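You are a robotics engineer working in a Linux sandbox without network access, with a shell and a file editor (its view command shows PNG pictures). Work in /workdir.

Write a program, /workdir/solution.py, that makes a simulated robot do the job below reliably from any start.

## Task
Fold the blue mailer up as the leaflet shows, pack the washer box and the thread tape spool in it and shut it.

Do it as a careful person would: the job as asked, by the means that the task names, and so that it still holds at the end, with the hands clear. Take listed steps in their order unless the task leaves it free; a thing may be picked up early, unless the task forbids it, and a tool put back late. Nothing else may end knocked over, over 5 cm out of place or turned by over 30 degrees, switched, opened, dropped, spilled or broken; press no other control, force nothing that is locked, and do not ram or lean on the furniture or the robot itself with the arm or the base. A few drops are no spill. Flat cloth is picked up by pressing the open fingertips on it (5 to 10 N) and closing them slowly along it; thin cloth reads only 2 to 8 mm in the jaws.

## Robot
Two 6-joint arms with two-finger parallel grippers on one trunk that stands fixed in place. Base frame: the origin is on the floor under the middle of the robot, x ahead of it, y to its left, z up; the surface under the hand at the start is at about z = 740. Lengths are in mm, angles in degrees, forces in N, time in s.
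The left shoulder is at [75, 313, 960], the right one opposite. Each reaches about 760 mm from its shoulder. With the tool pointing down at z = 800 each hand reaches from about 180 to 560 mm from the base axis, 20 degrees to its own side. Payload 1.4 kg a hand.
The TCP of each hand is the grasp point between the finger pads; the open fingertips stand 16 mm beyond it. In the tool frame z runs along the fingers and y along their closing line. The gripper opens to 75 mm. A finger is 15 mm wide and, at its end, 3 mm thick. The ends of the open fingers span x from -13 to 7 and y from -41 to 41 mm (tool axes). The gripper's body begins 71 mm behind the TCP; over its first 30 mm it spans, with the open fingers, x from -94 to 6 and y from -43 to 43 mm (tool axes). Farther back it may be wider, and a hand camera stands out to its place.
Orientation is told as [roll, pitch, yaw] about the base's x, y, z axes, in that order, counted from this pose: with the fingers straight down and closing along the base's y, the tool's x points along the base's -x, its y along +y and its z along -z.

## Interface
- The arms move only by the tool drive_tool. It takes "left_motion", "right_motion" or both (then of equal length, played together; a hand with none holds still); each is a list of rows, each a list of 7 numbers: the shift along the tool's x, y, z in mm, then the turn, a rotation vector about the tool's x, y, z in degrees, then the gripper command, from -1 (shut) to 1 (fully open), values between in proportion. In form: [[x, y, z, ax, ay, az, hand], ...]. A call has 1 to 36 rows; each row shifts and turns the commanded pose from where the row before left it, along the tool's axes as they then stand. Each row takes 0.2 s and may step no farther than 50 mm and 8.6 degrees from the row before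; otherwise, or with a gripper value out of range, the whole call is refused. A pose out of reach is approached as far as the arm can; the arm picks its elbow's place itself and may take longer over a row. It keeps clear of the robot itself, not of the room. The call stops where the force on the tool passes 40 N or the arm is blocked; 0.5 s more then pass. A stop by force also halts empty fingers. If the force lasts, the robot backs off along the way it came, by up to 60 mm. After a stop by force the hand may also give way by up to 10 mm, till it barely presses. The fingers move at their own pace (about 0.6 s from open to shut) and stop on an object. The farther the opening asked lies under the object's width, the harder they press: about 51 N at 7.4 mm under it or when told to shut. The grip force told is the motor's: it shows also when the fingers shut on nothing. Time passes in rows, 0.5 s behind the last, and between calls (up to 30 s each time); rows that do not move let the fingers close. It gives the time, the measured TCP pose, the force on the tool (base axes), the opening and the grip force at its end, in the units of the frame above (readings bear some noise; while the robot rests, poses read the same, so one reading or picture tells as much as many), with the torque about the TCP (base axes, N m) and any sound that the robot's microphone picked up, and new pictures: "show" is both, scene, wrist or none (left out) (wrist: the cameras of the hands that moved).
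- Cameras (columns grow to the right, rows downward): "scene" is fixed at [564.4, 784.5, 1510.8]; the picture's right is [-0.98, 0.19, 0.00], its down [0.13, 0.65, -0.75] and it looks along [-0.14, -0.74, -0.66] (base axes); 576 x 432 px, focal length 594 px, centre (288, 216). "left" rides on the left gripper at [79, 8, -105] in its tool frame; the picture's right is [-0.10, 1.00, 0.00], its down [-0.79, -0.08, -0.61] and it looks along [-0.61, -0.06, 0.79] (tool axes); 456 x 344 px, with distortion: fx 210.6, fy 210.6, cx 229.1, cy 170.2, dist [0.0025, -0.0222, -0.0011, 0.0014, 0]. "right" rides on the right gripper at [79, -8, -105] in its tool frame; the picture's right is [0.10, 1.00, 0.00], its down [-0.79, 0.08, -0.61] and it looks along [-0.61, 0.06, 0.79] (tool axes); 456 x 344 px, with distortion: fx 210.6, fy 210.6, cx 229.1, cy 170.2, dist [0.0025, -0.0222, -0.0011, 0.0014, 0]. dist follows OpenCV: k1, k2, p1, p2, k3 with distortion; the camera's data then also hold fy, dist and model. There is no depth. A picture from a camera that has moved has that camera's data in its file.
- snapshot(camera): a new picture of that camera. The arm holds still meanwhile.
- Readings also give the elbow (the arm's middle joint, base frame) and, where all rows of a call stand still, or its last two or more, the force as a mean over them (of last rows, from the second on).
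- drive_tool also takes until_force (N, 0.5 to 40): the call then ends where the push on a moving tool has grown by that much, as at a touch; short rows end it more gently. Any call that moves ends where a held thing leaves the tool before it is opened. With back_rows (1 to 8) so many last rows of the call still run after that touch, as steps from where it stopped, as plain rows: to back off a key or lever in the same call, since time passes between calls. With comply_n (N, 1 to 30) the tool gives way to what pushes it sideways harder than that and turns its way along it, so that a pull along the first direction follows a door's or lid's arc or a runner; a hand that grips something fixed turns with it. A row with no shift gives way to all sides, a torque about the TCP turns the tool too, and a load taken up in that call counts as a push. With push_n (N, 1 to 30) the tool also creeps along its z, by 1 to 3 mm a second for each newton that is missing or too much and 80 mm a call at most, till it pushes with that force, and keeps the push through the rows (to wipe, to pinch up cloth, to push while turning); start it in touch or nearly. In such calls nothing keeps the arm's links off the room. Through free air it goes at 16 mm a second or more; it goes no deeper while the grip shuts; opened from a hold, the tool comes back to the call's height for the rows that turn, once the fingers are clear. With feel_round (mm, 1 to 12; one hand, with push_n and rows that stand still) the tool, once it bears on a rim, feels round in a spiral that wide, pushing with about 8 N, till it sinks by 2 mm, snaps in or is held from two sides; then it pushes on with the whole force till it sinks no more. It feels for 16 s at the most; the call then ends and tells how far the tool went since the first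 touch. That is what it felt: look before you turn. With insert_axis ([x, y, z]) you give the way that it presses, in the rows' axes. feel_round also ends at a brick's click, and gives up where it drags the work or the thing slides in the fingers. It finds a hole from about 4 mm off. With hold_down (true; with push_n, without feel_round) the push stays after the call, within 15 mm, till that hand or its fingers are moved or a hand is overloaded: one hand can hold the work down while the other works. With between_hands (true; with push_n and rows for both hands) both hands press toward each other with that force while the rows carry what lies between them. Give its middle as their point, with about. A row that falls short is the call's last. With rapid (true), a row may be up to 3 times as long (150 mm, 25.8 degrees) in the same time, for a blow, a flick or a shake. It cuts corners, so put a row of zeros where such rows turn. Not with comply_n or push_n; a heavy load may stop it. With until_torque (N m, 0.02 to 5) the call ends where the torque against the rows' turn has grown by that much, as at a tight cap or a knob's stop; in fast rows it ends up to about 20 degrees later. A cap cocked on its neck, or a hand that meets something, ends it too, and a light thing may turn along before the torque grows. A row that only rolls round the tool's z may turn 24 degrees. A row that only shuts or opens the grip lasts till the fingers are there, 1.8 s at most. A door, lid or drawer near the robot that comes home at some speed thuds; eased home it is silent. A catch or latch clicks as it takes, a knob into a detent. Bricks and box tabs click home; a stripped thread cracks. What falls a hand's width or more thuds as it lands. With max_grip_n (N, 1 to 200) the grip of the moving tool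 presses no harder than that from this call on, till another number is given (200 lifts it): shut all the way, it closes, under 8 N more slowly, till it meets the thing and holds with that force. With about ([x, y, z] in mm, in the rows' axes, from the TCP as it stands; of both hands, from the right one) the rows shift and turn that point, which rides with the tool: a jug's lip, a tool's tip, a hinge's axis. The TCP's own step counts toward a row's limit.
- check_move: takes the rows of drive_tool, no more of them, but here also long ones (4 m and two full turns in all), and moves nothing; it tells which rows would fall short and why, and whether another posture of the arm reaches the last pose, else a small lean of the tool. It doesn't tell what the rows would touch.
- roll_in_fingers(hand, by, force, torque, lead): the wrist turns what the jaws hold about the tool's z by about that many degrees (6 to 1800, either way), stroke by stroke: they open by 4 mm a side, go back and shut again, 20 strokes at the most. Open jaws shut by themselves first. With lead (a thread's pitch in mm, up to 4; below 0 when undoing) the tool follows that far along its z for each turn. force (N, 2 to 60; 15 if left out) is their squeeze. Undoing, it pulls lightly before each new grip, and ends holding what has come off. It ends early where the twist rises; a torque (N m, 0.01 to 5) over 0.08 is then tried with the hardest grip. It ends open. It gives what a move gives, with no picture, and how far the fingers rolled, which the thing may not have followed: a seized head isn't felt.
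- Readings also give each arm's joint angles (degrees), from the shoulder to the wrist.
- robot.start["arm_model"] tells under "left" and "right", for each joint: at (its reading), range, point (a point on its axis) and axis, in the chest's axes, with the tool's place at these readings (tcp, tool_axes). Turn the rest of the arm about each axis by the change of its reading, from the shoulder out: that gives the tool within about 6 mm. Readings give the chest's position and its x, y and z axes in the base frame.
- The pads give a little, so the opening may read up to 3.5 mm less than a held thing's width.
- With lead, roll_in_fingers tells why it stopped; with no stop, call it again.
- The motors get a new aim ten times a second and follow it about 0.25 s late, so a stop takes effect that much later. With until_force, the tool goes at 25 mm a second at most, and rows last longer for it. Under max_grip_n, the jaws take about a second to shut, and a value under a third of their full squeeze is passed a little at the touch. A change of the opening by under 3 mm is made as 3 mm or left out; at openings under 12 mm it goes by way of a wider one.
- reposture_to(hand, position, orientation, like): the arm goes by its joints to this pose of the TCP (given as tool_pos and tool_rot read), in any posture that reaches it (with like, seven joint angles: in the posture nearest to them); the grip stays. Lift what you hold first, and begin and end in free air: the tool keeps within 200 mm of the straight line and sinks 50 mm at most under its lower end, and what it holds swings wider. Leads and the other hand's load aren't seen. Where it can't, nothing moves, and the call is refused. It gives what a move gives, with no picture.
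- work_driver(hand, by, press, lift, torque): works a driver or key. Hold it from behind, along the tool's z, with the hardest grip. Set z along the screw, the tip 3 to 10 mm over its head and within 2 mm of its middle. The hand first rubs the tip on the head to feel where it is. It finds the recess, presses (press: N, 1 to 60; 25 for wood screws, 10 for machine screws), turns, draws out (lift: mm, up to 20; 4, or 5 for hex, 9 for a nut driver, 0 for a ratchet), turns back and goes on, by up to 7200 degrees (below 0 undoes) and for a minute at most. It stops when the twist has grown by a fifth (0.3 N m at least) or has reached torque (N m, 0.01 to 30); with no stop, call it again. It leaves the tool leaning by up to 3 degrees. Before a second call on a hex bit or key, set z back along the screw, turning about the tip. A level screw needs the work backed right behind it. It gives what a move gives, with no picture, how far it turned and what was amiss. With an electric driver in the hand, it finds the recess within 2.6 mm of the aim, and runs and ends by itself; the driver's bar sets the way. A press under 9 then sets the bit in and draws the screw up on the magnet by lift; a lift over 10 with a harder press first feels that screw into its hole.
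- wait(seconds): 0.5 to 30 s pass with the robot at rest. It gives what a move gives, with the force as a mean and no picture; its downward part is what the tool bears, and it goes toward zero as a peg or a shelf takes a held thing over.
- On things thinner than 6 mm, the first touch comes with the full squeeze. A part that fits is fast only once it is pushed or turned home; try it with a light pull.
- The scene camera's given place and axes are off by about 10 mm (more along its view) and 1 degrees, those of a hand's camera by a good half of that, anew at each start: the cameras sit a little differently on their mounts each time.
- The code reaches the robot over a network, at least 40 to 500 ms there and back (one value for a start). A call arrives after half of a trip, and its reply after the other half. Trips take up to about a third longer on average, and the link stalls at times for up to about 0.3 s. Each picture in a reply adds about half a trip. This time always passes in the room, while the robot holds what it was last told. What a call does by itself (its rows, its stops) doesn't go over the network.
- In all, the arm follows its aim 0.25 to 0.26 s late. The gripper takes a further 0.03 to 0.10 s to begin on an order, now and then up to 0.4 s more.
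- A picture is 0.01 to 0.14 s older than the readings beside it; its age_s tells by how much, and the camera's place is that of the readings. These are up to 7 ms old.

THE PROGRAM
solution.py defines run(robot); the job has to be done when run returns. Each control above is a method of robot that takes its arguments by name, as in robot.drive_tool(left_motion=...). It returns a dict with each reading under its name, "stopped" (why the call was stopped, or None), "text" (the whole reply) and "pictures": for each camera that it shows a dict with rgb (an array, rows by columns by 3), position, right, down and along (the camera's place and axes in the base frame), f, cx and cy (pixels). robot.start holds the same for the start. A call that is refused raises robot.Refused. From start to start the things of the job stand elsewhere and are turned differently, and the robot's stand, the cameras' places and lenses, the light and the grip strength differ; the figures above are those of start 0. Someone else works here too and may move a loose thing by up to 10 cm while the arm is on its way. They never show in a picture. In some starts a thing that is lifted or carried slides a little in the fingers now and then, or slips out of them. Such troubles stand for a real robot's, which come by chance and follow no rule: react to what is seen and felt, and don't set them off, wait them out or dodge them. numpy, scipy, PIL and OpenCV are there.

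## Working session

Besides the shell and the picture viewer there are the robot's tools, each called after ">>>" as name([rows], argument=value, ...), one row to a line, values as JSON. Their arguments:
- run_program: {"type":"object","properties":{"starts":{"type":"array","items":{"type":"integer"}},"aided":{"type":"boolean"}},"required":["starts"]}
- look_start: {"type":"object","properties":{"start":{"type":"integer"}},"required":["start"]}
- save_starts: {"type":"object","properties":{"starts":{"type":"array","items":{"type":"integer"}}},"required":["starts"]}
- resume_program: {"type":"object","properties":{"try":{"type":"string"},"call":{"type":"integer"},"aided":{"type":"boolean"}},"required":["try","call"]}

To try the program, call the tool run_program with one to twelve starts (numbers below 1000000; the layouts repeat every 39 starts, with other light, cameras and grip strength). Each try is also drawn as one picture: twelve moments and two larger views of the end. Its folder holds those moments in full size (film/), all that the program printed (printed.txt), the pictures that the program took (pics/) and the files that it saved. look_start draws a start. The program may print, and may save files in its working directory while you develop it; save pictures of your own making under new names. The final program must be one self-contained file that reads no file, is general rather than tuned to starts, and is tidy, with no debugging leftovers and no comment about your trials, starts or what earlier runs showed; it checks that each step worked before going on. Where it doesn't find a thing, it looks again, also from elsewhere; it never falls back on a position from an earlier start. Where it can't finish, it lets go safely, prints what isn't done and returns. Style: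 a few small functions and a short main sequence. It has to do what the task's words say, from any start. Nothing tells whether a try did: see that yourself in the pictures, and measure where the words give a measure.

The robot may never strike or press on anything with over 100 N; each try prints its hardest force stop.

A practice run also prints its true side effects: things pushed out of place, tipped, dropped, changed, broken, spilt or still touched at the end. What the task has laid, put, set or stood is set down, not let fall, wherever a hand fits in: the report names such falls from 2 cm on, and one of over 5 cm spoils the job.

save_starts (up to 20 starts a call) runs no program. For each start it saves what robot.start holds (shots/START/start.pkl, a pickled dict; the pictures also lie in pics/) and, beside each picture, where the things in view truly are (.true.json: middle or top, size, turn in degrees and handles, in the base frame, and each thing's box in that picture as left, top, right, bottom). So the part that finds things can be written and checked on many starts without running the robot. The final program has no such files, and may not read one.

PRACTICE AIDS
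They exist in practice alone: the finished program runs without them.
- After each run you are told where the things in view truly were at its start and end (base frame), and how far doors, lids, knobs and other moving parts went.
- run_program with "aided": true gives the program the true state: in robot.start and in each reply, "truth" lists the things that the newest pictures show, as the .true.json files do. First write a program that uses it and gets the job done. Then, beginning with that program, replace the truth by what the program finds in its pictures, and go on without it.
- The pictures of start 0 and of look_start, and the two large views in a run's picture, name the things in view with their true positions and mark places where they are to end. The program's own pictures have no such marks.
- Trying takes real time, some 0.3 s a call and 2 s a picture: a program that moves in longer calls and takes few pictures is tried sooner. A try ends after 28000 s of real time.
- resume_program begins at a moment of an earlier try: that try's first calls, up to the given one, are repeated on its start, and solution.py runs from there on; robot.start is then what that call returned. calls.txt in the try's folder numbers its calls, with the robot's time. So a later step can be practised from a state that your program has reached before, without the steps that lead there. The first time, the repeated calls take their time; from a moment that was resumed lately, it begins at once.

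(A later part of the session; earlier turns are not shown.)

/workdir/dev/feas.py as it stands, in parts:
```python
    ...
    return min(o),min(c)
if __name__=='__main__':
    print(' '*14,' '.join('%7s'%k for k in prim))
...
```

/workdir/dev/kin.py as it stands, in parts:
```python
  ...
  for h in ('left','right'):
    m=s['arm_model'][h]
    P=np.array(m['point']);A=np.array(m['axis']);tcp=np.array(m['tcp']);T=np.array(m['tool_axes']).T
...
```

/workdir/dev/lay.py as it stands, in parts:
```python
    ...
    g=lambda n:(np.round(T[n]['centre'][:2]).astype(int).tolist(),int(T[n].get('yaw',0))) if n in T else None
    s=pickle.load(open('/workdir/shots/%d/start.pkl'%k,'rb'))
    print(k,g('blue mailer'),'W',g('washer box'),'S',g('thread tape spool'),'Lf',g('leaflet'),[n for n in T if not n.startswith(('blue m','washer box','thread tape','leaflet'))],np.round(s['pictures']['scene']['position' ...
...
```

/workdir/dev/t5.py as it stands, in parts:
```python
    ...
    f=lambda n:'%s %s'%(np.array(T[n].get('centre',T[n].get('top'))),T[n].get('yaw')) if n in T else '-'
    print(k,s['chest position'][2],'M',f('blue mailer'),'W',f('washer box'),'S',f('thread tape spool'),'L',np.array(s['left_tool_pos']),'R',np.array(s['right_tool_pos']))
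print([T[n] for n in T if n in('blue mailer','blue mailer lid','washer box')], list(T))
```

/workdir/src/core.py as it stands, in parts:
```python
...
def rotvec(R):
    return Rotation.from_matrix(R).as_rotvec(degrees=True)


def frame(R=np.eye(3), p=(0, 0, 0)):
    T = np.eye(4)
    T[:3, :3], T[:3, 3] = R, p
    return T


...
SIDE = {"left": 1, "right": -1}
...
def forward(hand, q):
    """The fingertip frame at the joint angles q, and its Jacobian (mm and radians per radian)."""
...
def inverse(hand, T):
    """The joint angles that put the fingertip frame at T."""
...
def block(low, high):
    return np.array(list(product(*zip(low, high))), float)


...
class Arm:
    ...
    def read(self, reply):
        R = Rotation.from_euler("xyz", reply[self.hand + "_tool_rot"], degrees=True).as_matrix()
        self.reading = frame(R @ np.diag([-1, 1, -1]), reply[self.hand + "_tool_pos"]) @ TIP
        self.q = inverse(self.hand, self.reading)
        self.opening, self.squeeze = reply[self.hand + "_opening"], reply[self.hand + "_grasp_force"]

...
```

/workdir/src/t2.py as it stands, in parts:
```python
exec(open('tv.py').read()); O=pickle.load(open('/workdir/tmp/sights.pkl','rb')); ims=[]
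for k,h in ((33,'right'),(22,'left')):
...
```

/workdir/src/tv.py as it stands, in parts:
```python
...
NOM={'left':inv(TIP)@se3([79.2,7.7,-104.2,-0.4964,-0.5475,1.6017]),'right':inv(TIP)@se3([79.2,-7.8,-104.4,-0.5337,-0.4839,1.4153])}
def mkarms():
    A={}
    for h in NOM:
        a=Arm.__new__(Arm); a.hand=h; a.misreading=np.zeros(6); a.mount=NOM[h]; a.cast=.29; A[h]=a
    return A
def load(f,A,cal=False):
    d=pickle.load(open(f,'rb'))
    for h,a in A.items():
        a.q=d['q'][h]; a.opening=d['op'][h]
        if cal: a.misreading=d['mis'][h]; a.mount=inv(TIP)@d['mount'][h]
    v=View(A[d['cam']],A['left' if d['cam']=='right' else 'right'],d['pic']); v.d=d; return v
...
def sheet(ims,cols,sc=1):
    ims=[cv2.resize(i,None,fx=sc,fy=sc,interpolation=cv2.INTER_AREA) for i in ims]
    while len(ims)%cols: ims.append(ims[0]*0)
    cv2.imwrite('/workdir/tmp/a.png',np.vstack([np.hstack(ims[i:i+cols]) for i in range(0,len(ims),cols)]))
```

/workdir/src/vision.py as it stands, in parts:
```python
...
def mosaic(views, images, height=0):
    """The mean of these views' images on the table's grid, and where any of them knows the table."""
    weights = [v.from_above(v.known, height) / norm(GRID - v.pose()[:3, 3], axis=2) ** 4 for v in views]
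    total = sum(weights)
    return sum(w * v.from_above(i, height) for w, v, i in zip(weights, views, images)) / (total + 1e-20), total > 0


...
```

```bash
cd /workdir/src; cat > t3.py <<'E'
exec(open('tv.py').read()); O=pickle.load(open('/workdir/tmp/sights.pkl','rb')); np.set_printoptions(precision=2)
for k in (0,18,22,33,4):
    s=pickle.load(open('/workdir/shots/%d/start.pkl'%k,'rb')); print(k,s['chest position'],s['chest axes'],[j['point'] for j in s['arm_model']['left']['joints']][:2] if 'joints' in s['arm_model']['left'] else list(s['arm_model']['left'])[:9])
def torques(hand,q):
    T,J=forward(hand,q); c=T[:3,:3]@[-30,0,-130]; return J.T@np.r_[0,0,-10,np.cross(c,[0,0,-10])]/1000
rows=[]
for k,o in O.items():
    last={}
    for h,q,seen,info in o['S']:
        q0=o['mis'][h]; T,J=forward(h,q+q0); B=T@o['mount'][h]@seen; M=o['M']
        D=inv(M)@B; d=np.r_[D[:3,3],rotvec(D[:3,:3])]
        def ad(p):  # twist at point p (base axes; mm, deg) -> blank frame
            R=M[:3,:3].T; r=B[:3,3]-p; X=-np.array([[0,-r[2],r[1]],[r[2],0,-r[0]],[-r[1],r[0],0]])*np.pi/180
            return np.block([[R,R@X],[0*R,R]])
        A=ad(T[:3,3]); Jq=A@(J*np.r_[[np.pi/180]*3,1,1,1][:,None]); C=T@o['mount'][h]
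        rows.append(dict(k=k,h=h,q=q,d=d-Jq@q0,Jq=Jq,Jm=ad(C[:3,3])@np.kron(np.eye(2),C[:3,:3]),Jb=ad(np.array([60,300*SIDE[h],960])),Jt=A,C=inv(info+1e-4*np.eye(6)),tau=torques(h,q),dr=np.sign(q-last.get(h,q)))); last[h]=q
def fit(terms,nq=0.,floor=(.5,.1),show=False):
    cols={}; S=[]
    def col(key,n,sd):
        if key not in cols: cols[key]=(len(S),n); S.extend(np.broadcast_to(sd,n))
        a,n=cols[key]; return slice(a,a+n)
    E=[]
    for r in rows:
        k,h=r['k'],r['h']; e=[(col((k,h),6,[.6,1,1,2,1,2.5]),r['Jq']),(col((k,'M'),3,[8,8,.5] if 'free' in terms else .35),np.eye(6)[:,[0,1,5]])]
        if 'sag' in terms: e.append((col('sag',6,.5),r['Jq']*r['tau']))
        if 'play' in terms: e.append((col('play',6,.5),r['Jq']*np.tanh(r['tau']/.05)))
        if 'dir' in terms: e.append((col('dir',6,.3),r['Jq']*r['dr']))
        if 'gain' in terms: e.append((col((k,h,'g'),6,.5),r['Jq']*np.radians(r['q']-[0,20,80,60,90,0])))
        if 'mount' in terms: e.append((col((k,h,'m'),6,[.5,.5,.5,.4,.4,.4]),r['Jm']))
        if 'base' in terms: e.append((col((k,h,'b'),6,[3,3,3,.01,.01,.01]),r['Jb']))
        if 'baser' in terms: e.append((col((k,h,'br'),6,[.01,.01,.01,.4,.4,.4]),r['Jb']))
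        E.append(e)
    A=np.zeros((len(rows)*6,len(S))); N=np.zeros((len(A),len(A))); y=np.concatenate([r['d'] for r in rows]); S=np.array(S,float)
    for i,(r,e) in enumerate(zip(rows,E)):
        for sl,m in e: A[i*6:i*6+6,sl]=m
        N[i*6:i*6+6,i*6:i*6+6]=r['C']*1.5+np.diag(np.repeat(floor,3))**2+(r['Jq']*np.array(nq)**2)@r['Jq'].T
    K=N+(A*S**2)@A.T; al=np.linalg.solve(K,-y); ev=.5*(-y@al+np.linalg.slogdet(K)[1]); v=S**2*(A.T@al)
    print(terms,nq,floor,'evidence %.0f'%ev,*[(n,v[a:a+m]) for n,(a,m) in cols.items() if isinstance(n,str)])
    if show:
        for n,(a,m) in cols.items(): print('    ',n,v[a:a+m])
if __name__=='__main__':
  for t in ('','free','free sag','free play','free dir','free gain','free mount','base','baser','base baser','base baser mount sag play dir gain'): fit(t)
  for nq in (.1,.2,.3,[.1,.1,.1,.3,.3,.3],[.2,.2,.2,.1,.1,.1]): fit('free',nq); fit('base baser mount sag play dir gain',nq)
  fit('base baser mount sag play dir gain',.1,show=True)
E
time python3 t3.py
```

```text
0 [-0.2, 0.0, 960.1] [[1.0, -0.0002, 0.0], [0.0002, 1.0, 0.0], [0.0, 0.0, 1.0]] ['at', 'range', 'point', 'axis', 'slides', 'tcp', 'tool_axes']
18 [-0.1, 0.0, 959.8] [[1.0, -0.0002, 0.0], [0.0002, 1.0, 0.0], [0.0, 0.0, 1.0]] ['at', 'range', 'point', 'axis', 'slides', 'tcp', 'tool_axes']
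22 [0.1, -0.0, 960.1] [[1.0, -0.0002, 0.0], [0.0002, 1.0, 0.0], [0.0, 0.0, 1.0]] ['at', 'range', 'point', 'axis', 'slides', 'tcp', 'tool_axes']
33 [0.1, -0.0, 959.9] [[1.0, 0.0, 0.0], [0.0, 1.0, 0.0], [0.0, 0.0, 1.0]] ['at', 'range', 'point', 'axis', 'slides', 'tcp', 'tool_axes']
4 [-0.0, -0.0, 960.3] [[1.0, 0.0, 0.0], [0.0, 1.0, 0.0], [0.0, 0.0, 1.0]] ['at', 'range', 'point', 'axis', 'slides', 'tcp', 'tool_axes']
 0.0 (0.5, 0.1) evidence 1486
free 0.0 (0.5, 0.1) evidence 1161
free sag 0.0 (0.5, 0.1) evidence 968 ('sag', array([ 0.  ,  0.34, -0.26,  0.61,  0.64, -0.32]))
free play 0.0 (0.5, 0.1) evidence 1140 ('play', array([ 0.  ,  0.23, -0.6 ,  0.12,  0.06,  0.  ]))
free dir 0.0 (0.5, 0.1) evidence 1061 ('dir', array([-0.08,  0.06,  0.1 , -0.07, -0.08,  0.01]))
free gain 0.0 (0.5, 0.1) evidence 923
free mount 0.0 (0.5, 0.1) evidence 968
base 0.0 (0.5, 0.1) evidence 1098
baser 0.0 (0.5, 0.1) evidence 841
base baser 0.0 (0.5, 0.1) evidence 841
base baser mount sag play dir gain 0.0 (0.5, 0.1) evidence 592 ('sag', array([ 0.  ,  0.27, -0.05,  0.49,  1.18, -0.21])) ('play', array([ 0.  , -0.18, -0.21, -0.11, -0.12,  0.03])) ('dir', array([-0.08,  0.01,  0.05, -0.07, -0.06, -0.02]))
free 0.1 (0.5, 0.1) evidence 730
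base baser mount sag play dir gain 0.1 (0.5, 0.1) evidence 548 ('sag', array([ 0.  ,  0.29, -0.06,  0.61,  0.38, -0.06])) ('play', array([ 0.  , -0.28, -0.2 , -0.13,  0.02,  0.03])) ('dir', array([-0.11, -0.02,  0.03, -0.06, -0.09, -0.05]))
free 0.2 (0.5, 0.1) evidence 627
base baser mount sag play dir gain 0.2 (0.5, 0.1) evidence 567 ('sag', array([ 0.  ,  0.28, -0.06,  0.51,  0.01, -0.02])) ('play', array([ 0.  , -0.33, -0.16, -0.1 ,  0.11,  0.03])) ('dir', array([-0.12, -0.04,  0.01, -0.03, -0.1 , -0.07]))
free 0.3 (0.5, 0.1) evidence 617
base baser mount sag play dir gain 0.3 (0.5, 0.1) evidence 598 ('sag', array([ 0.  ,  0.26, -0.06,  0.38, -0.11, -0.01])) ('play', array([ 0.  , -0.33, -0.12, -0.05,  0.14,  0.04])) ('dir', array([-0.12, -0.06,  0.  , -0.01, -0.1 , -0.08]))
free [0.1, 0.1, 0.1, 0.3, 0.3, 0.3] (0.5, 0.1) evidence 627
base baser mount sag play dir gain [0.1, 0.1, 0.1, 0.3, 0.3, 0.3] (0.5, 0.1) evidence 570 ('sag', array([ 0.  ,  0.3 , -0.1 ,  0.38,  0.04, -0.02])) ('play', array([ 0.  , -0.38, -0.16,  0.02,  0.07,  0.04])) ('dir', array([-0.11, -0.02,  0.03,  0.01, -0.11, -0.04]))
free [0.2, 0.2, 0.2, 0.1, 0.1, 0.1] (0.5, 0.1) evidence 682
base baser mount sag play dir gain [0.2, 0.2, 0.2, 0.1, 0.1, 0.1] (0.5, 0.1) evidence 563 ('sag', array([ 0.  ,  0.27, -0.05,  0.63,  0.13, -0.03])) ('play', array([ 0.  , -0.28, -0.19, -0.16,  0.1 ,  0.02])) ('dir', array([-0.12, -0.03,  0.02, -0.06, -0.09, -0.07]))
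base baser mount sag play dir gain 0.1 (0.5, 0.1) evidence 548 ('sag', array([ 0.  ,  0.29, -0.06,  0.61,  0.38, -0.06])) ('play', array([ 0.  , -0.28, -0.2 , -0.13,  0.02,  0.03])) ('dir', array([-0.11, -0.02,  0.03, -0.06, -0.09, -0.05]))
     (18, 'left') [-0.37 -0.58  0.27  0.2   0.14  4.56]
     (18, 'M') [ 0.13 -0.12 -0.21]
     sag [ 0.    0.29 -0.06  0.61  0.38 -0.06]
     play [ 0.   -0.28 -0.2  -0.13  0.02  0.03]
     dir [-0.11 -0.02  0.03 -0.06 -0.09 -0.05]
     (18, 'left', 'g') [ 0.27  0.    0.26  0.13  0.06 -0.06]
     (18, 'left', 'm') [-0.26 -0.26 -0.19 -0.4  -0.14  0.18]
     (18, 'left', 'b') [-2.21  0.73 -3.86 -0.   -0.    0.  ]
     (18, 'left', 'br') [-0.    0.   -0.   -0.01 -0.93  0.16]
     (18, 'right') [-0.15 -0.47 -0.27 -1.56 -0.17  1.61]
     (18, 'right', 'g') [0.14 0.3  0.23 0.18 0.26 0.08]
     (18, 'right', 'm') [ 0.12 -0.27 -0.48 -0.4   0.1  -0.07]
     (18, 'right', 'b') [-10.68  -1.29  -1.23  -0.    -0.    -0.  ]
     (18, 'right', 'br') [-0.   -0.   -0.   -0.05 -0.7  -0.07]
     (22, 'left') [-0.17 -0.08  0.38  2.16  0.91 -3.06]
     (22, 'M') [-0.09  0.09 -0.17]
     (22, 'left', 'g') [ 0.03  0.2  -0.17 -0.16 -0.01  0.07]
     (22, 'left', 'm') [-0.   -0.19  0.13 -0.46 -0.08  0.04]
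     (22, 'left', 'b') [ 4.71 -2.98 -1.52 -0.   -0.    0.  ]
     (22, 'left', 'br') [ 0.   -0.   -0.   -0.35 -0.67  0.08]
     (22, 'right') [ 0.11  1.04 -1.55  3.02  0.69 -2.12]
     (22, 'right', 'g') [-0.45  0.01  0.45  0.15  0.17  0.22]
     (22, 'right', 'm') [ 0.27 -0.07 -0.36 -0.1   0.35 -0.24]
     (22, 'right', 'b') [ 4.56  3.39  1.04 -0.   -0.    0.  ]
     (22, 'right', 'br') [ 0.    0.    0.   -0.61 -0.69  0.05]
     (33, 'left') [-0.16 -0.32 -0.25  1.47 -0.04  2.52]
     (33, 'M') [-0.1   0.18  0.49]
     (33, 'left', 'g') [ 0.02  0.16  0.21  0.08 -0.06 -0.09]
     (33, 'left', 'm') [-0.13 -0.11 -0.12 -0.29 -0.16  0.01]
     (33, 'left', 'b') [ 0.59  1.21 -1.13  0.   -0.    0.  ]
     (33, 'left', 'br') [ 0.    0.   -0.    0.14 -0.59  0.07]
     (33, 'right') [-0.14 -0.16  0.74  4.8   0.75  1.07]
     (33, 'right', 'g') [ 1.1   0.44 -0.73  0.4  -0.18  0.13]
     (33, 'right', 'm') [-0.04  0.37  0.21  0.35 -0.11 -0.02]
     (33, 'right', 'b') [13.    5.82  8.42  0.   -0.   -0.  ]
     (33, 'right', 'br') [ 0.    0.    0.    0.53 -0.67 -0.06]
     (4, 'left') [-0.31 -0.16  0.23  1.29 -0.05  0.45]
     (4, 'M') [-0.02 -0.06 -0.47]
     (4, 'left', 'g') [ 0.15 -0.16 -0.09 -0.25 -0.13 -0.04]
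     (4, 'left', 'm') [-0.06  0.17 -0.16 -0.17 -0.18 -0.05]
     (4, 'left', 'b') [ 2.76 -0.21  0.38 -0.   -0.    0.  ]
     (4, 'left', 'br') [ 0.   -0.    0.   -0.13 -0.47  0.14]
     (4, 'right') [-0.11 -0.38 -0.35  1.47  0.11 -2.93]
     (4, 'right', 'g') [-0.05  0.11  0.26  0.07  0.09  0.08]
     (4, 'right', 'm') [-0.08 -0.29 -0.5  -0.53  0.29  0.34]
     (4, 'right', 'b') [ 1.72  1.61 -2.14  0.   -0.   -0.  ]
     (4, 'right', 'br') [ 0.    0.   -0.    0.05 -0.54 -0.05]
real	0m0.957s
user	0m1.037s
sys	0m0.147s
```

```bash
cd /workdir/src; python3 - <<'E'
s=open('t3.py').read()
s=s.replace("        E.append(e)","""        if 'tilt' in terms: e.append((col('tilt',6,[3,3,3,.6,.6,.6]),r['Jb']*([1,SIDE[h],1,SIDE[h],1,SIDE[h]])))
        if 'cm' in terms: e.append((col('cm',6,[1,1,1,.5,.5,.5]),r['Jm']))
        if 'chest' in terms: e.append((col((k,'c'),6,[3,3,3,.4,.4,.4]),r['Jc']))
        E.append(e)""").replace("Jt=A,","Jt=A,Jc=ad(np.array([0,0,960.])),").replace("for k in (0,18,22,33,4):","for k in ():").replace("for h,q,seen,info in o['S']:","for h,q,seen,info in o['S']:\n        if (k,h)==(33,'right'): continue")
s=s[:s.index("if __name__")]
s+="""
for t in ('','tilt','tilt sag','tilt sag cm','tilt sag cm dir','tilt sag cm dir play','tilt sag cm dir mount','tilt sag cm dir mount base','tilt sag cm dir mount baser','tilt sag cm dir mount gain','tilt sag cm dir mount chest','sag cm dir mount chest'): fit(t,.12)
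fit('tilt sag cm dir mount base baser',.12,show=True)
"""
open('t3.py','w').write(s)
E
python3 t3.py | sed 's/array//g'; python3 -c "
import pickle;s=pickle.load(open('/workdir/shots/18/start.pkl','rb'));print(s['arm_model']['left'])"
```

```text
 0.12 (0.5, 0.1) evidence 577
tilt 0.12 (0.5, 0.1) evidence 458 ('tilt', ([-1.41, -0.51, -1.78,  0.07, -1.18,  0.27]))
tilt sag 0.12 (0.5, 0.1) evidence 437 ('sag', ([ 0.  ,  0.16, -0.22,  0.64,  0.59,  0.01])) ('tilt', ([-0.61, -0.27, -2.91, -0.04, -1.25,  0.21]))
tilt sag cm 0.12 (0.5, 0.1) evidence 421 ('sag', ([ 0.  ,  0.17, -0.14,  0.56,  0.26,  0.01])) ('tilt', ([ 0.56, -0.7 , -3.51,  0.11, -1.06,  0.14])) ('cm', ([-0.41,  0.23, -1.27, -0.27,  0.16, -0.06]))
tilt sag cm dir 0.12 (0.5, 0.1) evidence 421 ('sag', ([ 0.  ,  0.17, -0.11,  0.47,  0.29, -0.15])) ('dir', ([-0.1 , -0.02,  0.03, -0.03, -0.01, -0.04])) ('tilt', ([ 0.38, -0.7 , -3.44,  0.08, -1.03,  0.13])) ('cm', ([-0.41,  0.25, -1.39, -0.29,  0.17, -0.07]))
tilt sag cm dir play 0.12 (0.5, 0.1) evidence 427 ('sag', ([ 0.  ,  0.16, -0.1 ,  0.47,  0.47, -0.04])) ('play', ([ 0.  ,  0.06, -0.15,  0.01, -0.05, -0.04])) ('dir', ([-0.1 , -0.02,  0.03, -0.03, -0.02, -0.03])) ('tilt', ([ 0.32, -0.71, -3.46,  0.09, -1.05,  0.13])) ('cm', ([-0.42,  0.28, -1.42, -0.29,  0.17, -0.07]))
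tilt sag cm dir mount 0.12 (0.5, 0.1) evidence 397 ('sag', ([ 0.  ,  0.18, -0.15,  0.51,  0.39,  0.01])) ('dir', ([-0.11, -0.02,  0.05, -0.02, -0.01, -0.04])) ('tilt', ([ 0.33, -0.76, -3.15,  0.06, -1.02,  0.17])) ('cm', ([-0.27,  0.05, -1.15, -0.27,  0.1 , -0.05]))
tilt sag cm dir mount base 0.12 (0.5, 0.1) evidence 299 ('sag', ([ 0.  ,  0.18, -0.15,  0.45,  0.42, -0.03])) ('dir', ([-0.12, -0.02,  0.05, -0.02, -0.02, -0.03])) ('tilt', ([ 0.62, -0.83, -1.85,  0.1 , -0.92,  0.17])) ('cm', ([-0.24, -0.28, -0.94, -0.3 ,  0.1 , -0.05]))
tilt sag cm dir mount baser 0.12 (0.5, 0.1) evidence 298 ('sag', ([ 0.  ,  0.22, -0.17,  0.5 ,  0.51,  0.04])) ('dir', ([-0.12, -0.03,  0.03, -0.02, -0.02, -0.03])) ('tilt', ([ 0.46, -0.72, -1.65,  0.02, -0.92,  0.15])) ('cm', ([-0.28, -0.21, -0.88, -0.29,  0.1 , -0.03]))
tilt sag cm dir mount gain 0.12 (0.5, 0.1) evidence 378 ('sag', ([ 0.  ,  0.26, -0.14,  0.34,  0.41,  0.09])) ('dir', ([-0.11, -0.03,  0.  , -0.06, -0.03, -0.06])) ('tilt', ([-0.12, -0.94, -2.66,  0.04, -0.99,  0.23])) ('cm', ([-0.24,  0.06, -1.01, -0.28,  0.09, -0.05]))
tilt sag cm dir mount chest 0.12 (0.5, 0.1) evidence 299 ('sag', ([ 0.  ,  0.21, -0.18,  0.52,  0.42, -0.01])) ('dir', ([-0.12, -0.04,  0.02, -0.02, -0.03, -0.03])) ('tilt', ([ 0.34, -0.99, -1.79,  0.01, -0.85,  0.17])) ('cm', ([-0.28, -0.11, -0.91, -0.29,  0.11, -0.04]))
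sag cm dir mount chest 0.12 (0.5, 0.1) evidence 303 ('sag', ([ 0.  ,  0.21, -0.16,  0.58,  0.41, -0.  ])) ('dir', ([-0.13, -0.05,  0.01, -0.01, -0.05, -0.04])) ('cm', ([-0.26, -0.43, -0.62, -0.32,  0.1 , -0.05]))
tilt sag cm dir mount base baser 0.12 (0.5, 0.1) evidence 298 ('sag', ([ 0.  ,  0.22, -0.17,  0.5 ,  0.51,  0.04])) ('dir', ([-0.12, -0.03,  0.03, -0.02, -0.02, -0.03])) ('tilt', ([ 0.46, -0.72, -1.65,  0.02, -0.92,  0.15])) ('cm', ([-0.28, -0.21, -0.88, -0.29,  0.1 , -0.03]))
     (18, 'left') [-0.11 -0.59  0.55  0.03  0.23  4.48]
     (18, 'M') [ 0.14 -0.12 -0.22]
     sag [ 0.    0.22 -0.17  0.5   0.51  0.04]
     dir [-0.12 -0.03  0.03 -0.02 -0.02 -0.03]
     (18, 'left', 'm') [-0.19 -0.   -0.03 -0.13 -0.14  0.09]
     (18, 'left', 'b') [-2.17  1.16 -2.9  -0.   -0.    0.  ]
     (18, 'left', 'br') [-0.    0.   -0.   -0.12 -0.14  0.05]
     tilt [ 0.46 -0.72 -1.65  0.02 -0.92  0.15]
     cm [-0.28 -0.21 -0.88 -0.29  0.1  -0.03]
     (18, 'right') [ 0.01 -0.06 -0.21 -1.63 -0.31  1.76]
     (18, 'right', 'm') [ 0.14 -0.16 -0.18 -0.13  0.07 -0.13]
     (18, 'right', 'b') [-11.15  -2.24  -0.08  -0.    -0.     0.  ]
     (18, 'right', 'br') [-0.   -0.   -0.   -0.02 -0.2   0.  ]
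     (22, 'left') [-0.    0.18  0.13  2.29  0.77 -3.  ]
     (22, 'M') [-0.1   0.09 -0.17]
     (22, 'left', 'm') [-0.03 -0.12  0.31 -0.14 -0.12  0.04]
     (22, 'left', 'b') [ 4.43 -1.76 -0.75 -0.   -0.    0.  ]
     (22, 'left', 'br') [ 0.   -0.   -0.   -0.31 -0.02  0.  ]
     (22, 'right') [ 0.19  0.76 -0.69  2.74  0.62 -1.97]
     (22, 'right', 'm') [ 0.25  0.02 -0.05  0.28  0.31 -0.25]
     (22, 'right', 'b') [ 5.29  2.48  2.07 -0.   -0.    0.  ]
     (22, 'right', 'br') [ 0.    0.    0.   -0.53 -0.1   0.09]
     (33, 'left') [-0.23  0.09 -0.25  1.56 -0.12  2.61]
     (33, 'M') [-0.   -0.    0.08]
     (33, 'left', 'm') [-0.13  0.03  0.02  0.01 -0.17  0.01]
     (33, 'left', 'b') [-0.28  0.2  -0.56  0.   -0.    0.  ]
     (33, 'left', 'br') [-0.    0.   -0.    0.04 -0.12  0.1 ]
     (4, 'left') [-0.06 -0.17  0.27  1.36 -0.07  0.54]
     (4, 'M') [-0.02 -0.06 -0.5 ]
     (4, 'left', 'm') [-0.05  0.31 -0.1   0.14 -0.16 -0.03]
     (4, 'left', 'b') [ 3.11  0.47  1.22 -0.    0.    0.  ]
     (4, 'left', 'br') [ 0.    0.    0.   -0.1   0.32  0.03]
     (4, 'right') [ 0.05  0.14 -0.2   1.31  0.08 -2.74]
     (4, 'right', 'm') [-0.06 -0.13 -0.19 -0.22  0.27  0.25]
     (4, 'right', 'b') [ 1.24  0.55 -0.66  0.   -0.    0.  ]
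     (4, 'right', 'br') [ 0.    0.   -0.    0.05 -0.14  0.02]
{'at': [-32.97, 6.27, 0.0, 104.65, 69.25, 90.43, -32.9], 'range': [[-148.0, 173.0], [-88.0, 118.0], [0.0, 0.0], [2.0, 175.0], [-88.0, 88.0], [2.0, 178.0], [-118.0, 118.0]], 'point': [[60.0, 300.0, -40.9], [76.8, 310.9, 0.0], [76.8, 310.9, 0.0], [101.0, 326.5, 262.4], [310.9, 462.7, 231.0], [343.9, 484.1, 156.9], [310.5, 462.8, 121.7]], 'axis': [[0.0, 0.0, -1.0], [-0.5442, 0.8389, 0.0], [0.0, 0.0, 0.0], [-0.5442, 0.8389, 0.0], [-0.5442, 0.8389, 0.0], [0.8389, 0.5442, -0.0031], [0.0066, -0.0046, 1.0]], 'slides': [False, False, False, False, False, False, False], 'tcp': [265.6, 463.4, -9.0], 'tool_axes': [[-1.0, -0.0012, 0.0066], [-0.0011, 1.0, 0.0046], [-0.0066, 0.0046, -1.0]]}
```

```bash
cd /workdir/src; cat > t2.py <<'E'
exec(open('tv.py').read()); O=pickle.load(open('/workdir/tmp/sights.pkl','rb'))
for k in (18,33):
    o=O[k]
    for h,q,seen,info in o['S']:
        if h=='right' or k==18:
            off={(18,'right'):[0,0,0,-1.5,0,1.7],(33,'right'):[0,0,0,3,0,1],(18,'left'):[0,0,0,0,0,4.4]}[k,h]
            B=forward(h,q+off)[0]@o['mount'][h]@seen; print(k,h,q.round(),B[:3,3]-o['M'][:3,3],rotvec(B[:3,:3]@o['M'][:3,:3].T),np.sqrt(np.diag(inv(info)))[:3])
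fs=sorted(glob.glob('/workdir/runs/046_start18/v0*.pkl'))
print([tuple(pickle.load(open(f,'rb'))['tm']['centre'][:2]) for f in fs])
E
python3 t2.py
```

```text
18 left [  0.  -5. 109.  65.  90. -78.] [-3.3 -2.7 -6.9] [ 0.6  1.  -0.6] [1.  1.8 1.5]
18 right [  1.  -5. 109.  65.  90. -78.] [  3.9  -1.2 -12.1] [-1.   1.   0.1] [0.8 0.4 0.9]
18 left [ 28.   8.  94.  61.  83. -50.] [-1.8 -4.8 -3.1] [ 0.2  1.  -0.1] [0.6 1.  1.1]
18 right [ 28.   9.  94.  61.  83. -50.] [ 2.4 -1.2 -8.4] [-0.5  0.3 -0.3] [0.4 0.5 0.8]
18 left [ 6. 17. 85. 58. 92.  6.] [-4.3  0.3  3.1] [-0.3  1.9 -0.3] [0.4 1.4 2. ]
18 right [ 6. 17. 86. 58. 92.  6.] [ 3.6 -1.2 -7.1] [0.2 1.6 0.1] [0.6 0.5 1. ]
18 left [47. 69. 19. 86. 89. -0.] [-2.6 -3.8  0.8] [-0.2  1.  -0.1] [0.3 0.1 0.3]
18 left [ 46.  75.  16.  84.  66. -68.] [-3.  -3.3 -0.6] [-0.8  0.8  0.2] [0.6 0.6 0.9]
18 left [ 50.  75.  17.  83. 114.  68.] [-5.5 -3.5 -0.9] [-0.4  0.9 -0.4] [0.8 0.6 0.7]
18 left [48. 44. 78. 32. 90. -0.] [-1.  -3.4  2.2] [-0.5  1.  -0.1] [0.3 0.2 0.2]
18 right [29. 35. 78. 61. 89. -0.] [ 4.9 -2.5 -4.3] [-0.4  1.3 -0.1] [0.5 0.2 0.4]
18 right [ 32.  35.  89.  51. 114.  69.] [ 2.7 -0.1 -2.5] [0.6 0.9 1. ] [0.8 0.5 0.6]
18 right [ 27.  35.  89.  51.  66. -69.] [ 5.3 -0.5 -3.3] [-0.6  0.6  0. ] [0.5 0.3 0.3]
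18 right [ 29.  20. 117.  16.  90.  -0.] [ 4.7  0.7 -4.7] [-0.4  1.4  0. ] [0.5 0.2 0.2]
18 left [ 16.   8. 124.  23.  57.  24.] [-3.2 -7.  -0.9] [-0.3  0.8 -0.3] [0.5 1.  0.9]
18 right [-20.  17. 112.  55.  49. -17.] [ 1.7  4.4 -6.5] [-0.2  1.7  0.2] [0.8 0.4 0.6]
18 left [ 19.  30. 110.   9.  33. -59.] [-2.7 -5.8 -0. ] [ 0.   0.4 -0.6] [0.6 0.4 0.3]
18 right [ -10.   39.   93.   68.   30. -113.] [ 3.6  1.4 -3.2] [-0.6  1.7  1.6] [0.9 0.7 0.3]
18 left [ 24.  30. 140. -42.  66.  46.] [-3.9 -5.4  1.7] [-0.5  0.8 -0.6] [0.5 1.1 0.6]
18 right [-13.  27. 139. -16.  41.  16.] [ 5.4  2.2 -5.8] [-0.2  1.4  0.3] [0.6 0.4 0.4]
33 right [  1.  -5. 109.  65.  90. -78.] [-2.1 -1.  -6.5] [-0.9 -0.7 -0.7] [2.  0.9 1.8]
33 right [ 28.   9.  94.  61.  83. -51.] [-3.9  7.9  2.1] [ 0.6 -1.6 -0.6] [0.8 0.5 1. ]
33 right [ 6. 17. 85. 58. 92.  6.] [-2.2 -4.2  0.8] [-0.8 -1.5 -0.5] [1.6 1.6 2.5]
33 right [45. 70. 17. 75. 90. -0.] [ 8.8 -6.4 -1.2] [12.8 -3.8  3.1] [0.9 0.4 0.6]
[(421.0, -96.0), (421.0, -96.0), (421.0, -96.0), (421.0, -96.0), (421.0, -96.0), (421.0, -96.0), (421.0, -96.0), (421.0, -96.0), (421.0, -96.0), (421.0, -96.0), (421.0, -96.0), (421.0, -96.0), (421.0, -96.0), (421.0, -96.0), (421.0, -96.0), (421.0, -96.0), (421.0, -96.0), (421.0, -96.0), (421.0, -96.0), (421.0, -96.0), (421.0, -96.0), (421.0, -96.0), (421.0, -96.0), (421.0, -96.0), (421.0, -96.0), (421.0, -96.0), (421.0, -96.0), (421.0, -96.0), (421.0, -96.0), (421.0, -96.0), (421.0, -96.0), (421.0, -96.0), (421.0, -96.0)]
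```

```bash
cd /workdir/src; cat > t2.py <<'E'
exec(open('tv.py').read()); O=pickle.load(open('/workdir/tmp/sights.pkl','rb')); ims=[];ims2=[]
for k in (18,22,33,4):
    fs=[f for f in sorted(glob.glob('/workdir/runs/046_start%d/v0*.pkl'%k)) if 'scene' not in f][:6]; A=mkarms()
    for h in A: A[h].mount=O[k]['mount'][h]; A[h].misreading=O[k]['mis'][h] if (k,h)!=(33,'right') else np.array([0,0,0,3.5,0,1])
    V=[load(f,A) for f in fs]
    im=np.dstack([mosaic(V,[np.ascontiguousarray(v.rgb[...,c]) for v in V])[0] for c in (2,1,0)]).astype(np.uint8)
    ims.append(im[::-1,::-1].copy())
    w=mosaic(V,[(v.rgb[...,1]-v.rgb[...,2])/(v.rgb[...,1]+v.rgb[...,2]+10) for v in V])[0]
    ims2.append(cv2.applyColorMap(np.uint8(np.clip(w*800,0,255)),cv2.COLORMAP_JET)[::-1,::-1].copy())
sheet([ims[0],ims2[0],ims[1],ims2[1],ims[2],ims2[2],ims[3],ims2[3]],2,1.9)
E
python3 t2.py
```

```text
(no output)
```

View /workdir/tmp/a.png

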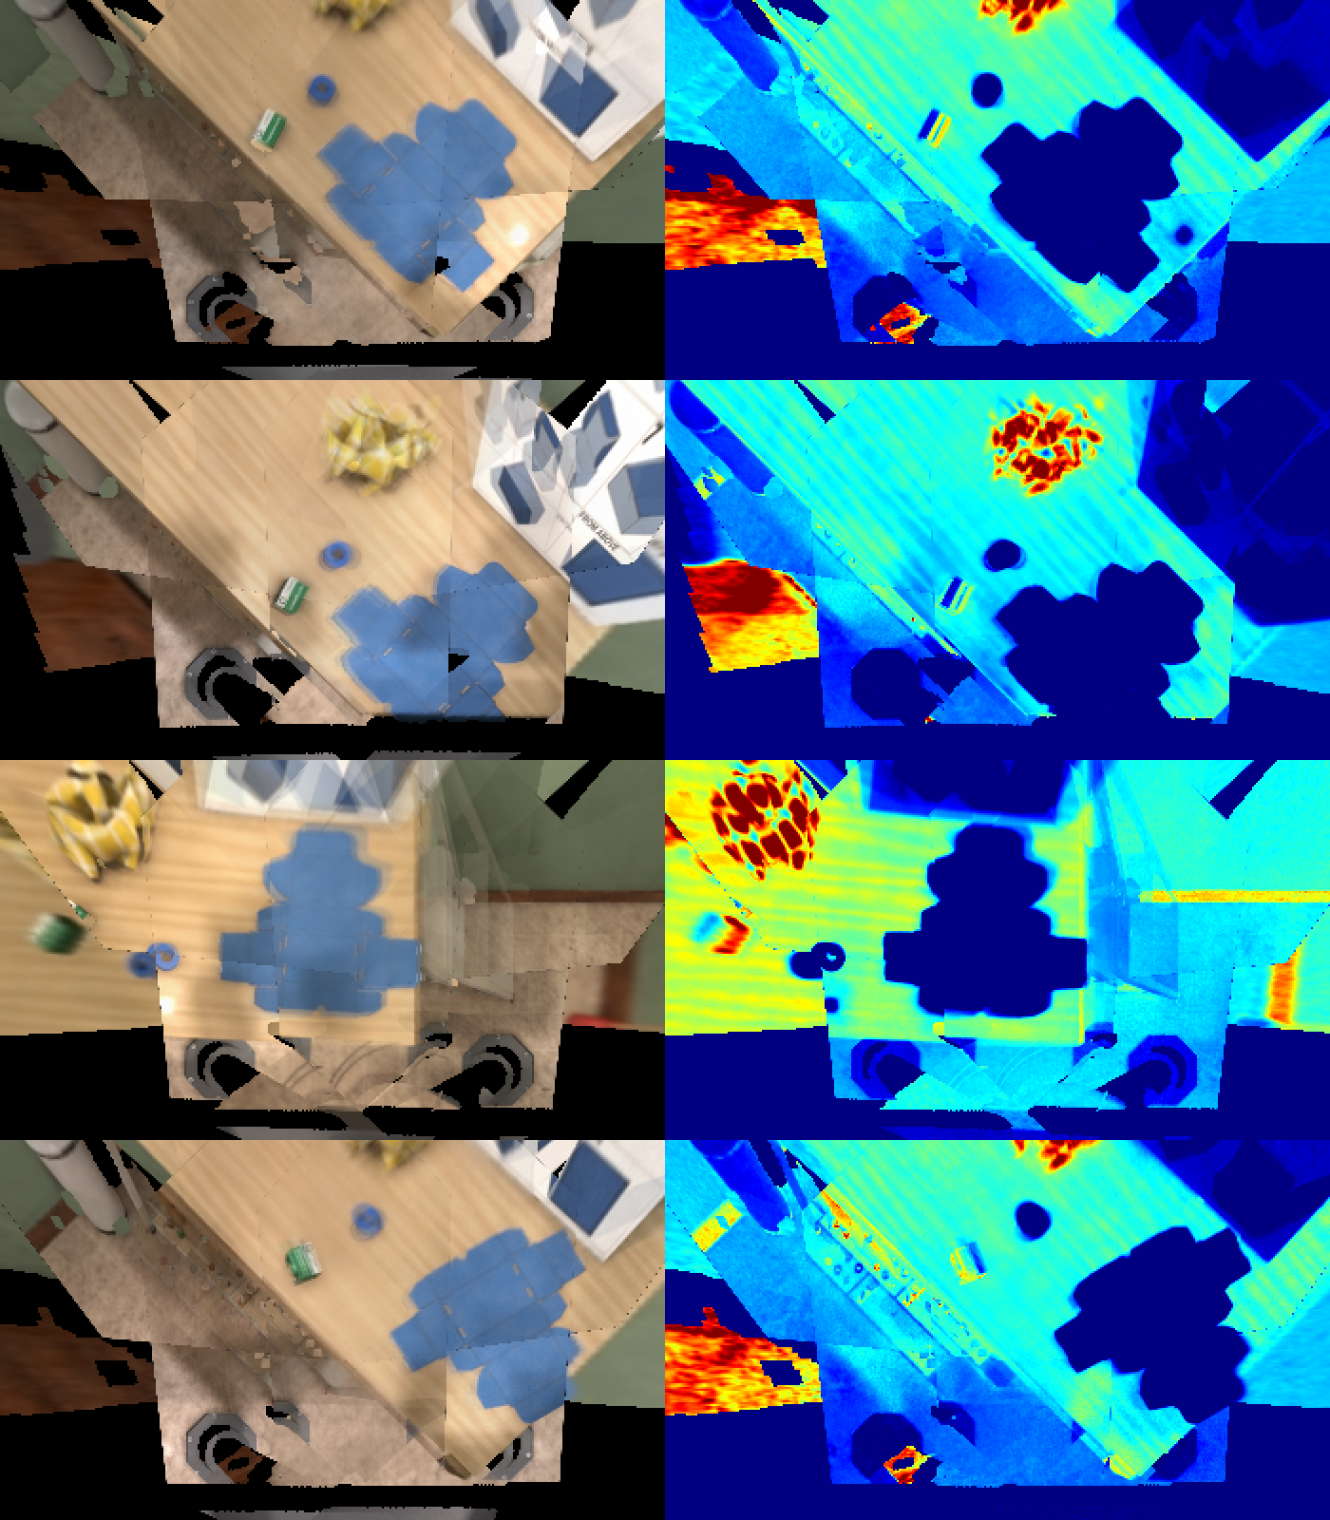

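```bash
cd /workdir/src; cat > t2.py <<'E'
exec(open('tv.py').read()); np.set_printoptions(precision=2)
fs=[f for f in sorted(glob.glob('/workdir/runs/046_start18/v0*.pkl')) if 'scene' not in f][:20]
for f in fs:
    d=pickle.load(open(f,'rb')); p=d['pic']; h=d['cam']; m=inv(forward(h,d['q'][h])[0])@frame(np.c_[p['right'],p['down'],p['along']],p['position'])
    if h=='left': D=inv(NOM[h])@m; print(h,D[:3,3],rotvec(D[:3,:3]),p.get('age_s'))
print({k:v for k,v in p.items() if k!='rgb'})
import json
for t in json.load(open('/workdir/shots/22/pics/000_right.true.json'))['things']+json.load(open('/workdir/shots/22/pics/000_scene.true.json'))['things']:
    if 'mailer' not in t['name']: print(t)
E
python3 t2.py; grep -h -i "left the tool\|!!" /workdir/runs/0[34]*/printed.txt | cut -c1-260 | sort | uniq -c | sort -rn | head -12; grep -h "TEXT" /workdir/runs/0[34]*/printed.txt | cut -c1-260 | sed 's/TEXT [0-9]*//' | sort | uniq -c | sort -rn | head
```

```text
left [-0.81 -0.06  0.33] [-0.03  0.02  0.04] 0.025
left [-0.68  0.27  0.3 ] [-0.   -0.04  0.09] 0.051
left [-0.9  -0.67  0.07] [-0.15  0.13 -0.1 ] 0.027
left [-0.89 -0.6   0.32] [-0.05  0.03  0.02] 0.039
left [-0.52 -0.22  0.3 ] [-0.03  0.03  0.05] 0.046
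left [-0.73  0.99 -0.8 ] [-0.18 -0.11 -0.33] 0.033
left [-0.55 -0.48 -0.22] [-0.05  0.04  0.02] 0.033
left [ 0.33 -0.99 -0.47] [ 0.16 -0.18 -0.09] 0.055
left [-0.89 -0.83 -0.38] [-0.03  0.07  0.04] 0.043
left [ 0.19 -0.87 -1.1 ] [-0.04 -0.01  0.  ] 0.026
{'position': array([ 273.3, -283.2,  831.7]), 'right': array([-0.08,  0.67,  0.74]), 'down': array([ 0.38, -0.66,  0.64]), 'along': array([ 0.92,  0.33, -0.21]), 'f': 210.6, 'cx': 229.1, 'cy': 170.2, 'fy': 210.6, 'dist': array([ 0.  , -0.02, -0.  ,  0.  ,  0.  ]), 'model': 'radial', 'age_s': 0.042}
{'name': 'washer box', 'centre': [404.0, 137.0, 749.0], 'size': [65.0, 45.0, 18.0], 'yaw': 151.0, 'tilt': 0, 'foot_top_z': [740.0, 758.0], 'box': [439, 116, 493, 163]}
{'name': 'thread tape spool', 'centre': [488.0, 42.0, 748.0], 'size': [52.0, 52.0, 16.0], 'yaw': 45.0, 'tilt': 0, 'foot_top_z': [740.0, 756.0], 'box': [373, 158, 409, 185]}
{'name': 'leaflet', 'centre': [554.0, -441.0, 873.0], 'size': [420.0, 193.0, 265.0], 'yaw': -135.0, 'tilt': 0, 'foot_top_z': [740.0, 1005.0], 'box': [-32, 18, 236, 383]}
{'name': 'washer box', 'centre': [404.0, 137.0, 749.0], 'size': [65.0, 45.0, 18.0], 'yaw': 151.0, 'tilt': 0, 'foot_top_z': [740.0, 758.0], 'box': [269, 320, 317, 356]}
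{'name': 'thread tape spool', 'centre': [488.0, 42.0, 748.0], 'size': [52.0, 52.0, 16.0], 'yaw': 45.0, 'tilt': 0, 'foot_top_z': [740.0, 756.0], 'box': [193, 291, 230, 328]}
{'name': 'leaflet', 'centre': [554.0, -441.0, 873.0], 'size': [420.0, 193.0, 265.0], 'yaw': -135.0, 'tilt': 0, 'foot_top_z': [740.0, 1005.0], 'box': [0, 0, 176, 220]}
      2   TEXT 86 stopped in row 1 (left hand): the held thing left the tool; the commanded pose is now the measured one ['stopped', 'text', 'time_s', "left joints allow a turn about the tool's z of", 'stopped in row 1 (left hand)', 'truth', 'pictures']
      2   !! stopped in row 1 (left hand): the held thing left the tool; the commanded pose is now the measured one []
      1   TEXT 184 stopped in row 2 (right hand): the held thing left the tool; the commanded pose is now the measured one ['stopped', 'text', 'time_s', "right joints allow a turn about the tool's z of", 'stopped in row 2 (right hand)', 'truth', 'pictures']
      1   !! stopped in row 3 (right hand): the force on the tool passed its limit at 40 N (the readings are from after the stop); the commanded pose is now the measured one []
      1   !! stopped in row 2 (right hand): the held thing left the tool; the commanded pose is now the measured one []
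      1   !! None [('left hand out of reach, approached as far as the arm can', "row 22 (row 22: the arm would meet the robot's body; short by 14.0 mm and 0.0 degrees)")]
      1   !! None [('left hand out of reach, approached as far as the arm can', "row 1 (row 1: the arm would meet the robot's body; short by 9.0 mm and 2.0 degrees)")]
      2    stopped in row 1 (left hand): the held thing left the tool; the commanded pose is now the measured one ['stopped', 'text', 'time_s', "left joints allow a turn about the tool's z of", 'stopped in row 1 (left hand)', 'truth', 'pictures']
      1    the left forearm leant on something, up to 5 N ['stopped', 'text', 'time_s', 'the left forearm leant on something, up to 5 N', 'truth', 'pictures']
      1    the left forearm leant on something, up to 4 N ['stopped', 'text', 'time_s', "left joints allow a turn about the tool's z of", 'the left forearm leant on something, up to 4 N', 'truth', 'pictures']
      1    the left forearm leant on something, up to 13 N ['stopped', 'text', 'time_s', "left joints allow a turn about the tool's z of", 'the left forearm leant on something, up to 13 N', 'truth', 'pictures']
      1    the left forearm leant on something, up to 12 N ['stopped', 'text', 'time_s', 'the left forearm leant on something, up to 12 N', 'truth', 'pictures']
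      1    the left forearm leant on something, up to 12 N ['stopped', 'text', 'time_s', "left joints allow a turn about the tool's z of", 'the left forearm leant on something, up to 12 N', 'truth', 'pictures']
      1    the left forearm leant on something, up to 10 N ['stopped', 'text', 'time_s', 'the left forearm leant on something, up to 10 N', 'truth', 'pictures']
      1    the left forearm leant on something, up to 10 N ['stopped', 'text', 'time_s', "left joints allow a turn about the tool's z of", 'the left forearm leant on something, up to 10 N', 'truth', 'pictures']
      1    stops so far: 1, the hardest at 40 N ['stopped', 'text', 'time_s', "right joints allow a turn about the tool's z of", 'stops so far', 'stopped in row 3 (right hand)', 'truth', 'pictures']
      1    stopped in row 3 (right hand): the force on the tool passed its limit at 40 N (the readings are from after the stop); the commanded pose is now the me ['stopped', 'text', 'time_s', "right joints allow a turn about the tool's z of", 'stops so far', 's
```

```bash
cd /workdir/src; python3 - <<'E'
s=open('t3.py').read()
s=s.replace("    last={}\n","    last={}; FS=iter([f for f in sorted(glob.glob('/workdir/runs/046_start%d/v0*.pkl'%k)) if 'scene' not in f])\n")
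s=s.replace("        if (k,h)==(33,'right'): continue","        p=pickle.load(open(next(FS),'rb'))['pic']; q=q+float(sys.argv[1])*(inverse(h,frame(np.c_[p['right'],p['down'],p['along']],p['position'])@inv(NOM[h]))-q)\n        if (k,h)==(33,'right'): continue")
s=s[:s.index("for t in ('','tilt'")]+"for nq in (.05,.12): fit('tilt sag cm dir mount base baser',nq)\n"
open('t3.py','w').write(s)
E
for a in 0 0.5 1; do python3 t3.py $a | sed 's/array//g' | cut -c1-200; done; cat /workdir/shots/0/pics/000_left.json; python3 -c "
import pickle;s=pickle.load(open('/workdir/shots/18/start.pkl','rb'));print({k:v for k,v in s.items() if k not in('pictures','arm_model','text')})"
```

```text
tilt sag cm dir mount base baser 0.05 (0.5, 0.1) evidence 305 ('sag', ([ 0.  ,  0.2 , -0.15,  0.49,  0.64,  0.06])) ('dir', ([-0.11, -0.02,  0.04, -0.03, -0.02, -0.02])) ('tilt', ([ 0.57, -0.56, -1.59
tilt sag cm dir mount base baser 0.12 (0.5, 0.1) evidence 298 ('sag', ([ 0.  ,  0.22, -0.17,  0.5 ,  0.51,  0.04])) ('dir', ([-0.12, -0.03,  0.03, -0.02, -0.02, -0.03])) ('tilt', ([ 0.46, -0.72, -1.65
tilt sag cm dir mount base baser 0.05 (0.5, 0.1) evidence 291 ('sag', ([ 0.  ,  0.22, -0.16,  0.46,  0.61,  0.13])) ('dir', ([-0.12, -0.03,  0.02, -0.04, -0.04, -0.02])) ('tilt', ([ 0.55, -0.71, -1.45
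tilt sag cm dir mount base baser 0.12 (0.5, 0.1) evidence 293 ('sag', ([ 0.  ,  0.24, -0.17,  0.46,  0.5 ,  0.08])) ('dir', ([-0.13, -0.05,  0.02, -0.03, -0.04, -0.04])) ('tilt', ([ 0.47, -0.87, -1.51
tilt sag cm dir mount base baser 0.05 (0.5, 0.1) evidence 293 ('sag', ([ 0.  ,  0.23, -0.18,  0.46,  0.58,  0.19])) ('dir', ([-0.13, -0.05, -0.  , -0.04, -0.06, -0.02])) ('tilt', ([ 0.56, -0.85, -1.25
tilt sag cm dir mount base baser 0.12 (0.5, 0.1) evidence 294 ('sag', ([ 0.  ,  0.25, -0.18,  0.46,  0.49,  0.12])) ('dir', ([-0.14, -0.06, -0.01, -0.03, -0.05, -0.04])) ('tilt', ([ 0.49, -1.01, -1.35
{"position": [156.2, 497.4, 1127.5], "right": [0.0959, 0.9953, 0.0125], "down": [0.7879, -0.0837, 0.6101], "along": [0.6083, -0.0487, -0.7922], "f": 210.6, "cx": 229.1, "cy": 170.2, "fy": 210.6, "dist": [0.0025, -0.0222, -0.0011, 0.0014, 0], "model": "radial", "age_s": 0.025}{'stopped': None, 'time_s': 0.0, 'left_tool_pos': [265.7, 463.2, 951.1], 'left_tool_rot': [0.3, 0.4, 0.1], 'left_contact_force': [0.0, -0.1, -0.1], 'left_ft_torque': [0.02, 0.0, -0.01], 'left_opening': 75.0, 'left_grasp_force': 0.2, 'left_joint angles': [-33.0, 6.3, 0.0, 104.7, 69.3, 90.4, -32.9], 'left_elbow': [100.8, 327.0, 1221.8], 'right_tool_pos': [307.2, -126.5, 1008.5], 'right_tool_rot': [0.4, 0.2, 0.3], 'right_contact_force': [-0.5, 0.4, -0.3], 'right_ft_torque': [0.01, 0.0, 0.05], 'right_opening': 75.0, 'right_grasp_force': 0.1, 'right_joint angles': [30.6, 15.2, 0.0, 80.9, 83.9, 89.5, 30.2], 'right_elbow': [137.0, -254.7, 1215.0], 'chest position': [-0.1, 0.0, 959.8], 'chest axes': [[1.0, -0.0002, 0.0], [0.0002, 1.0, 0.0], [0.0, 0.0, 1.0]]}
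```

```bash
cd /workdir
grep -h "^look" runs/0{26,27,29,38,40,43,45}_*/printed.txt | head -30; for r in 026 027 029 038 040 043 045; do echo $r $(ls runs/${r}_*/ | grep '^v' | grep -v scene | sed 's/.pkl//;s/_left/l/;s/_right/r/' | tr '\n' ' '); done
```

```text
look front 36
look  41
look back 48
look earsR 60
look hemL 87
look caught 141
look two 147
look flap 169
look wings 180
look shut 195
look later 199
026 v030l v034l v035r
027 v039l v040r v043r v046l v047r v050r v053r v058l v059r
029 v075l v076l v077l v078l v079l v080l v081l v085l v086r
038 v094l v095l v096l v097l v099l v100l v102l v103l v105l v106l v108l v109l
040 v130r v131r v132r v133r v134r v136r v137r v139l v140r v142r v145l v146r
043 v155l v155r v156l v156r v157l v157r v158l v158r v159l v159r v160l v160r v161l v161r v162l v162r v164r v167l v168r v171l v171r v172l v172r v173l v173r v174l v174r v178l v179r v181r v182r v183r v184r v185r v186r
045 v188r v189r v191r v193l v194r v197l v198r
```

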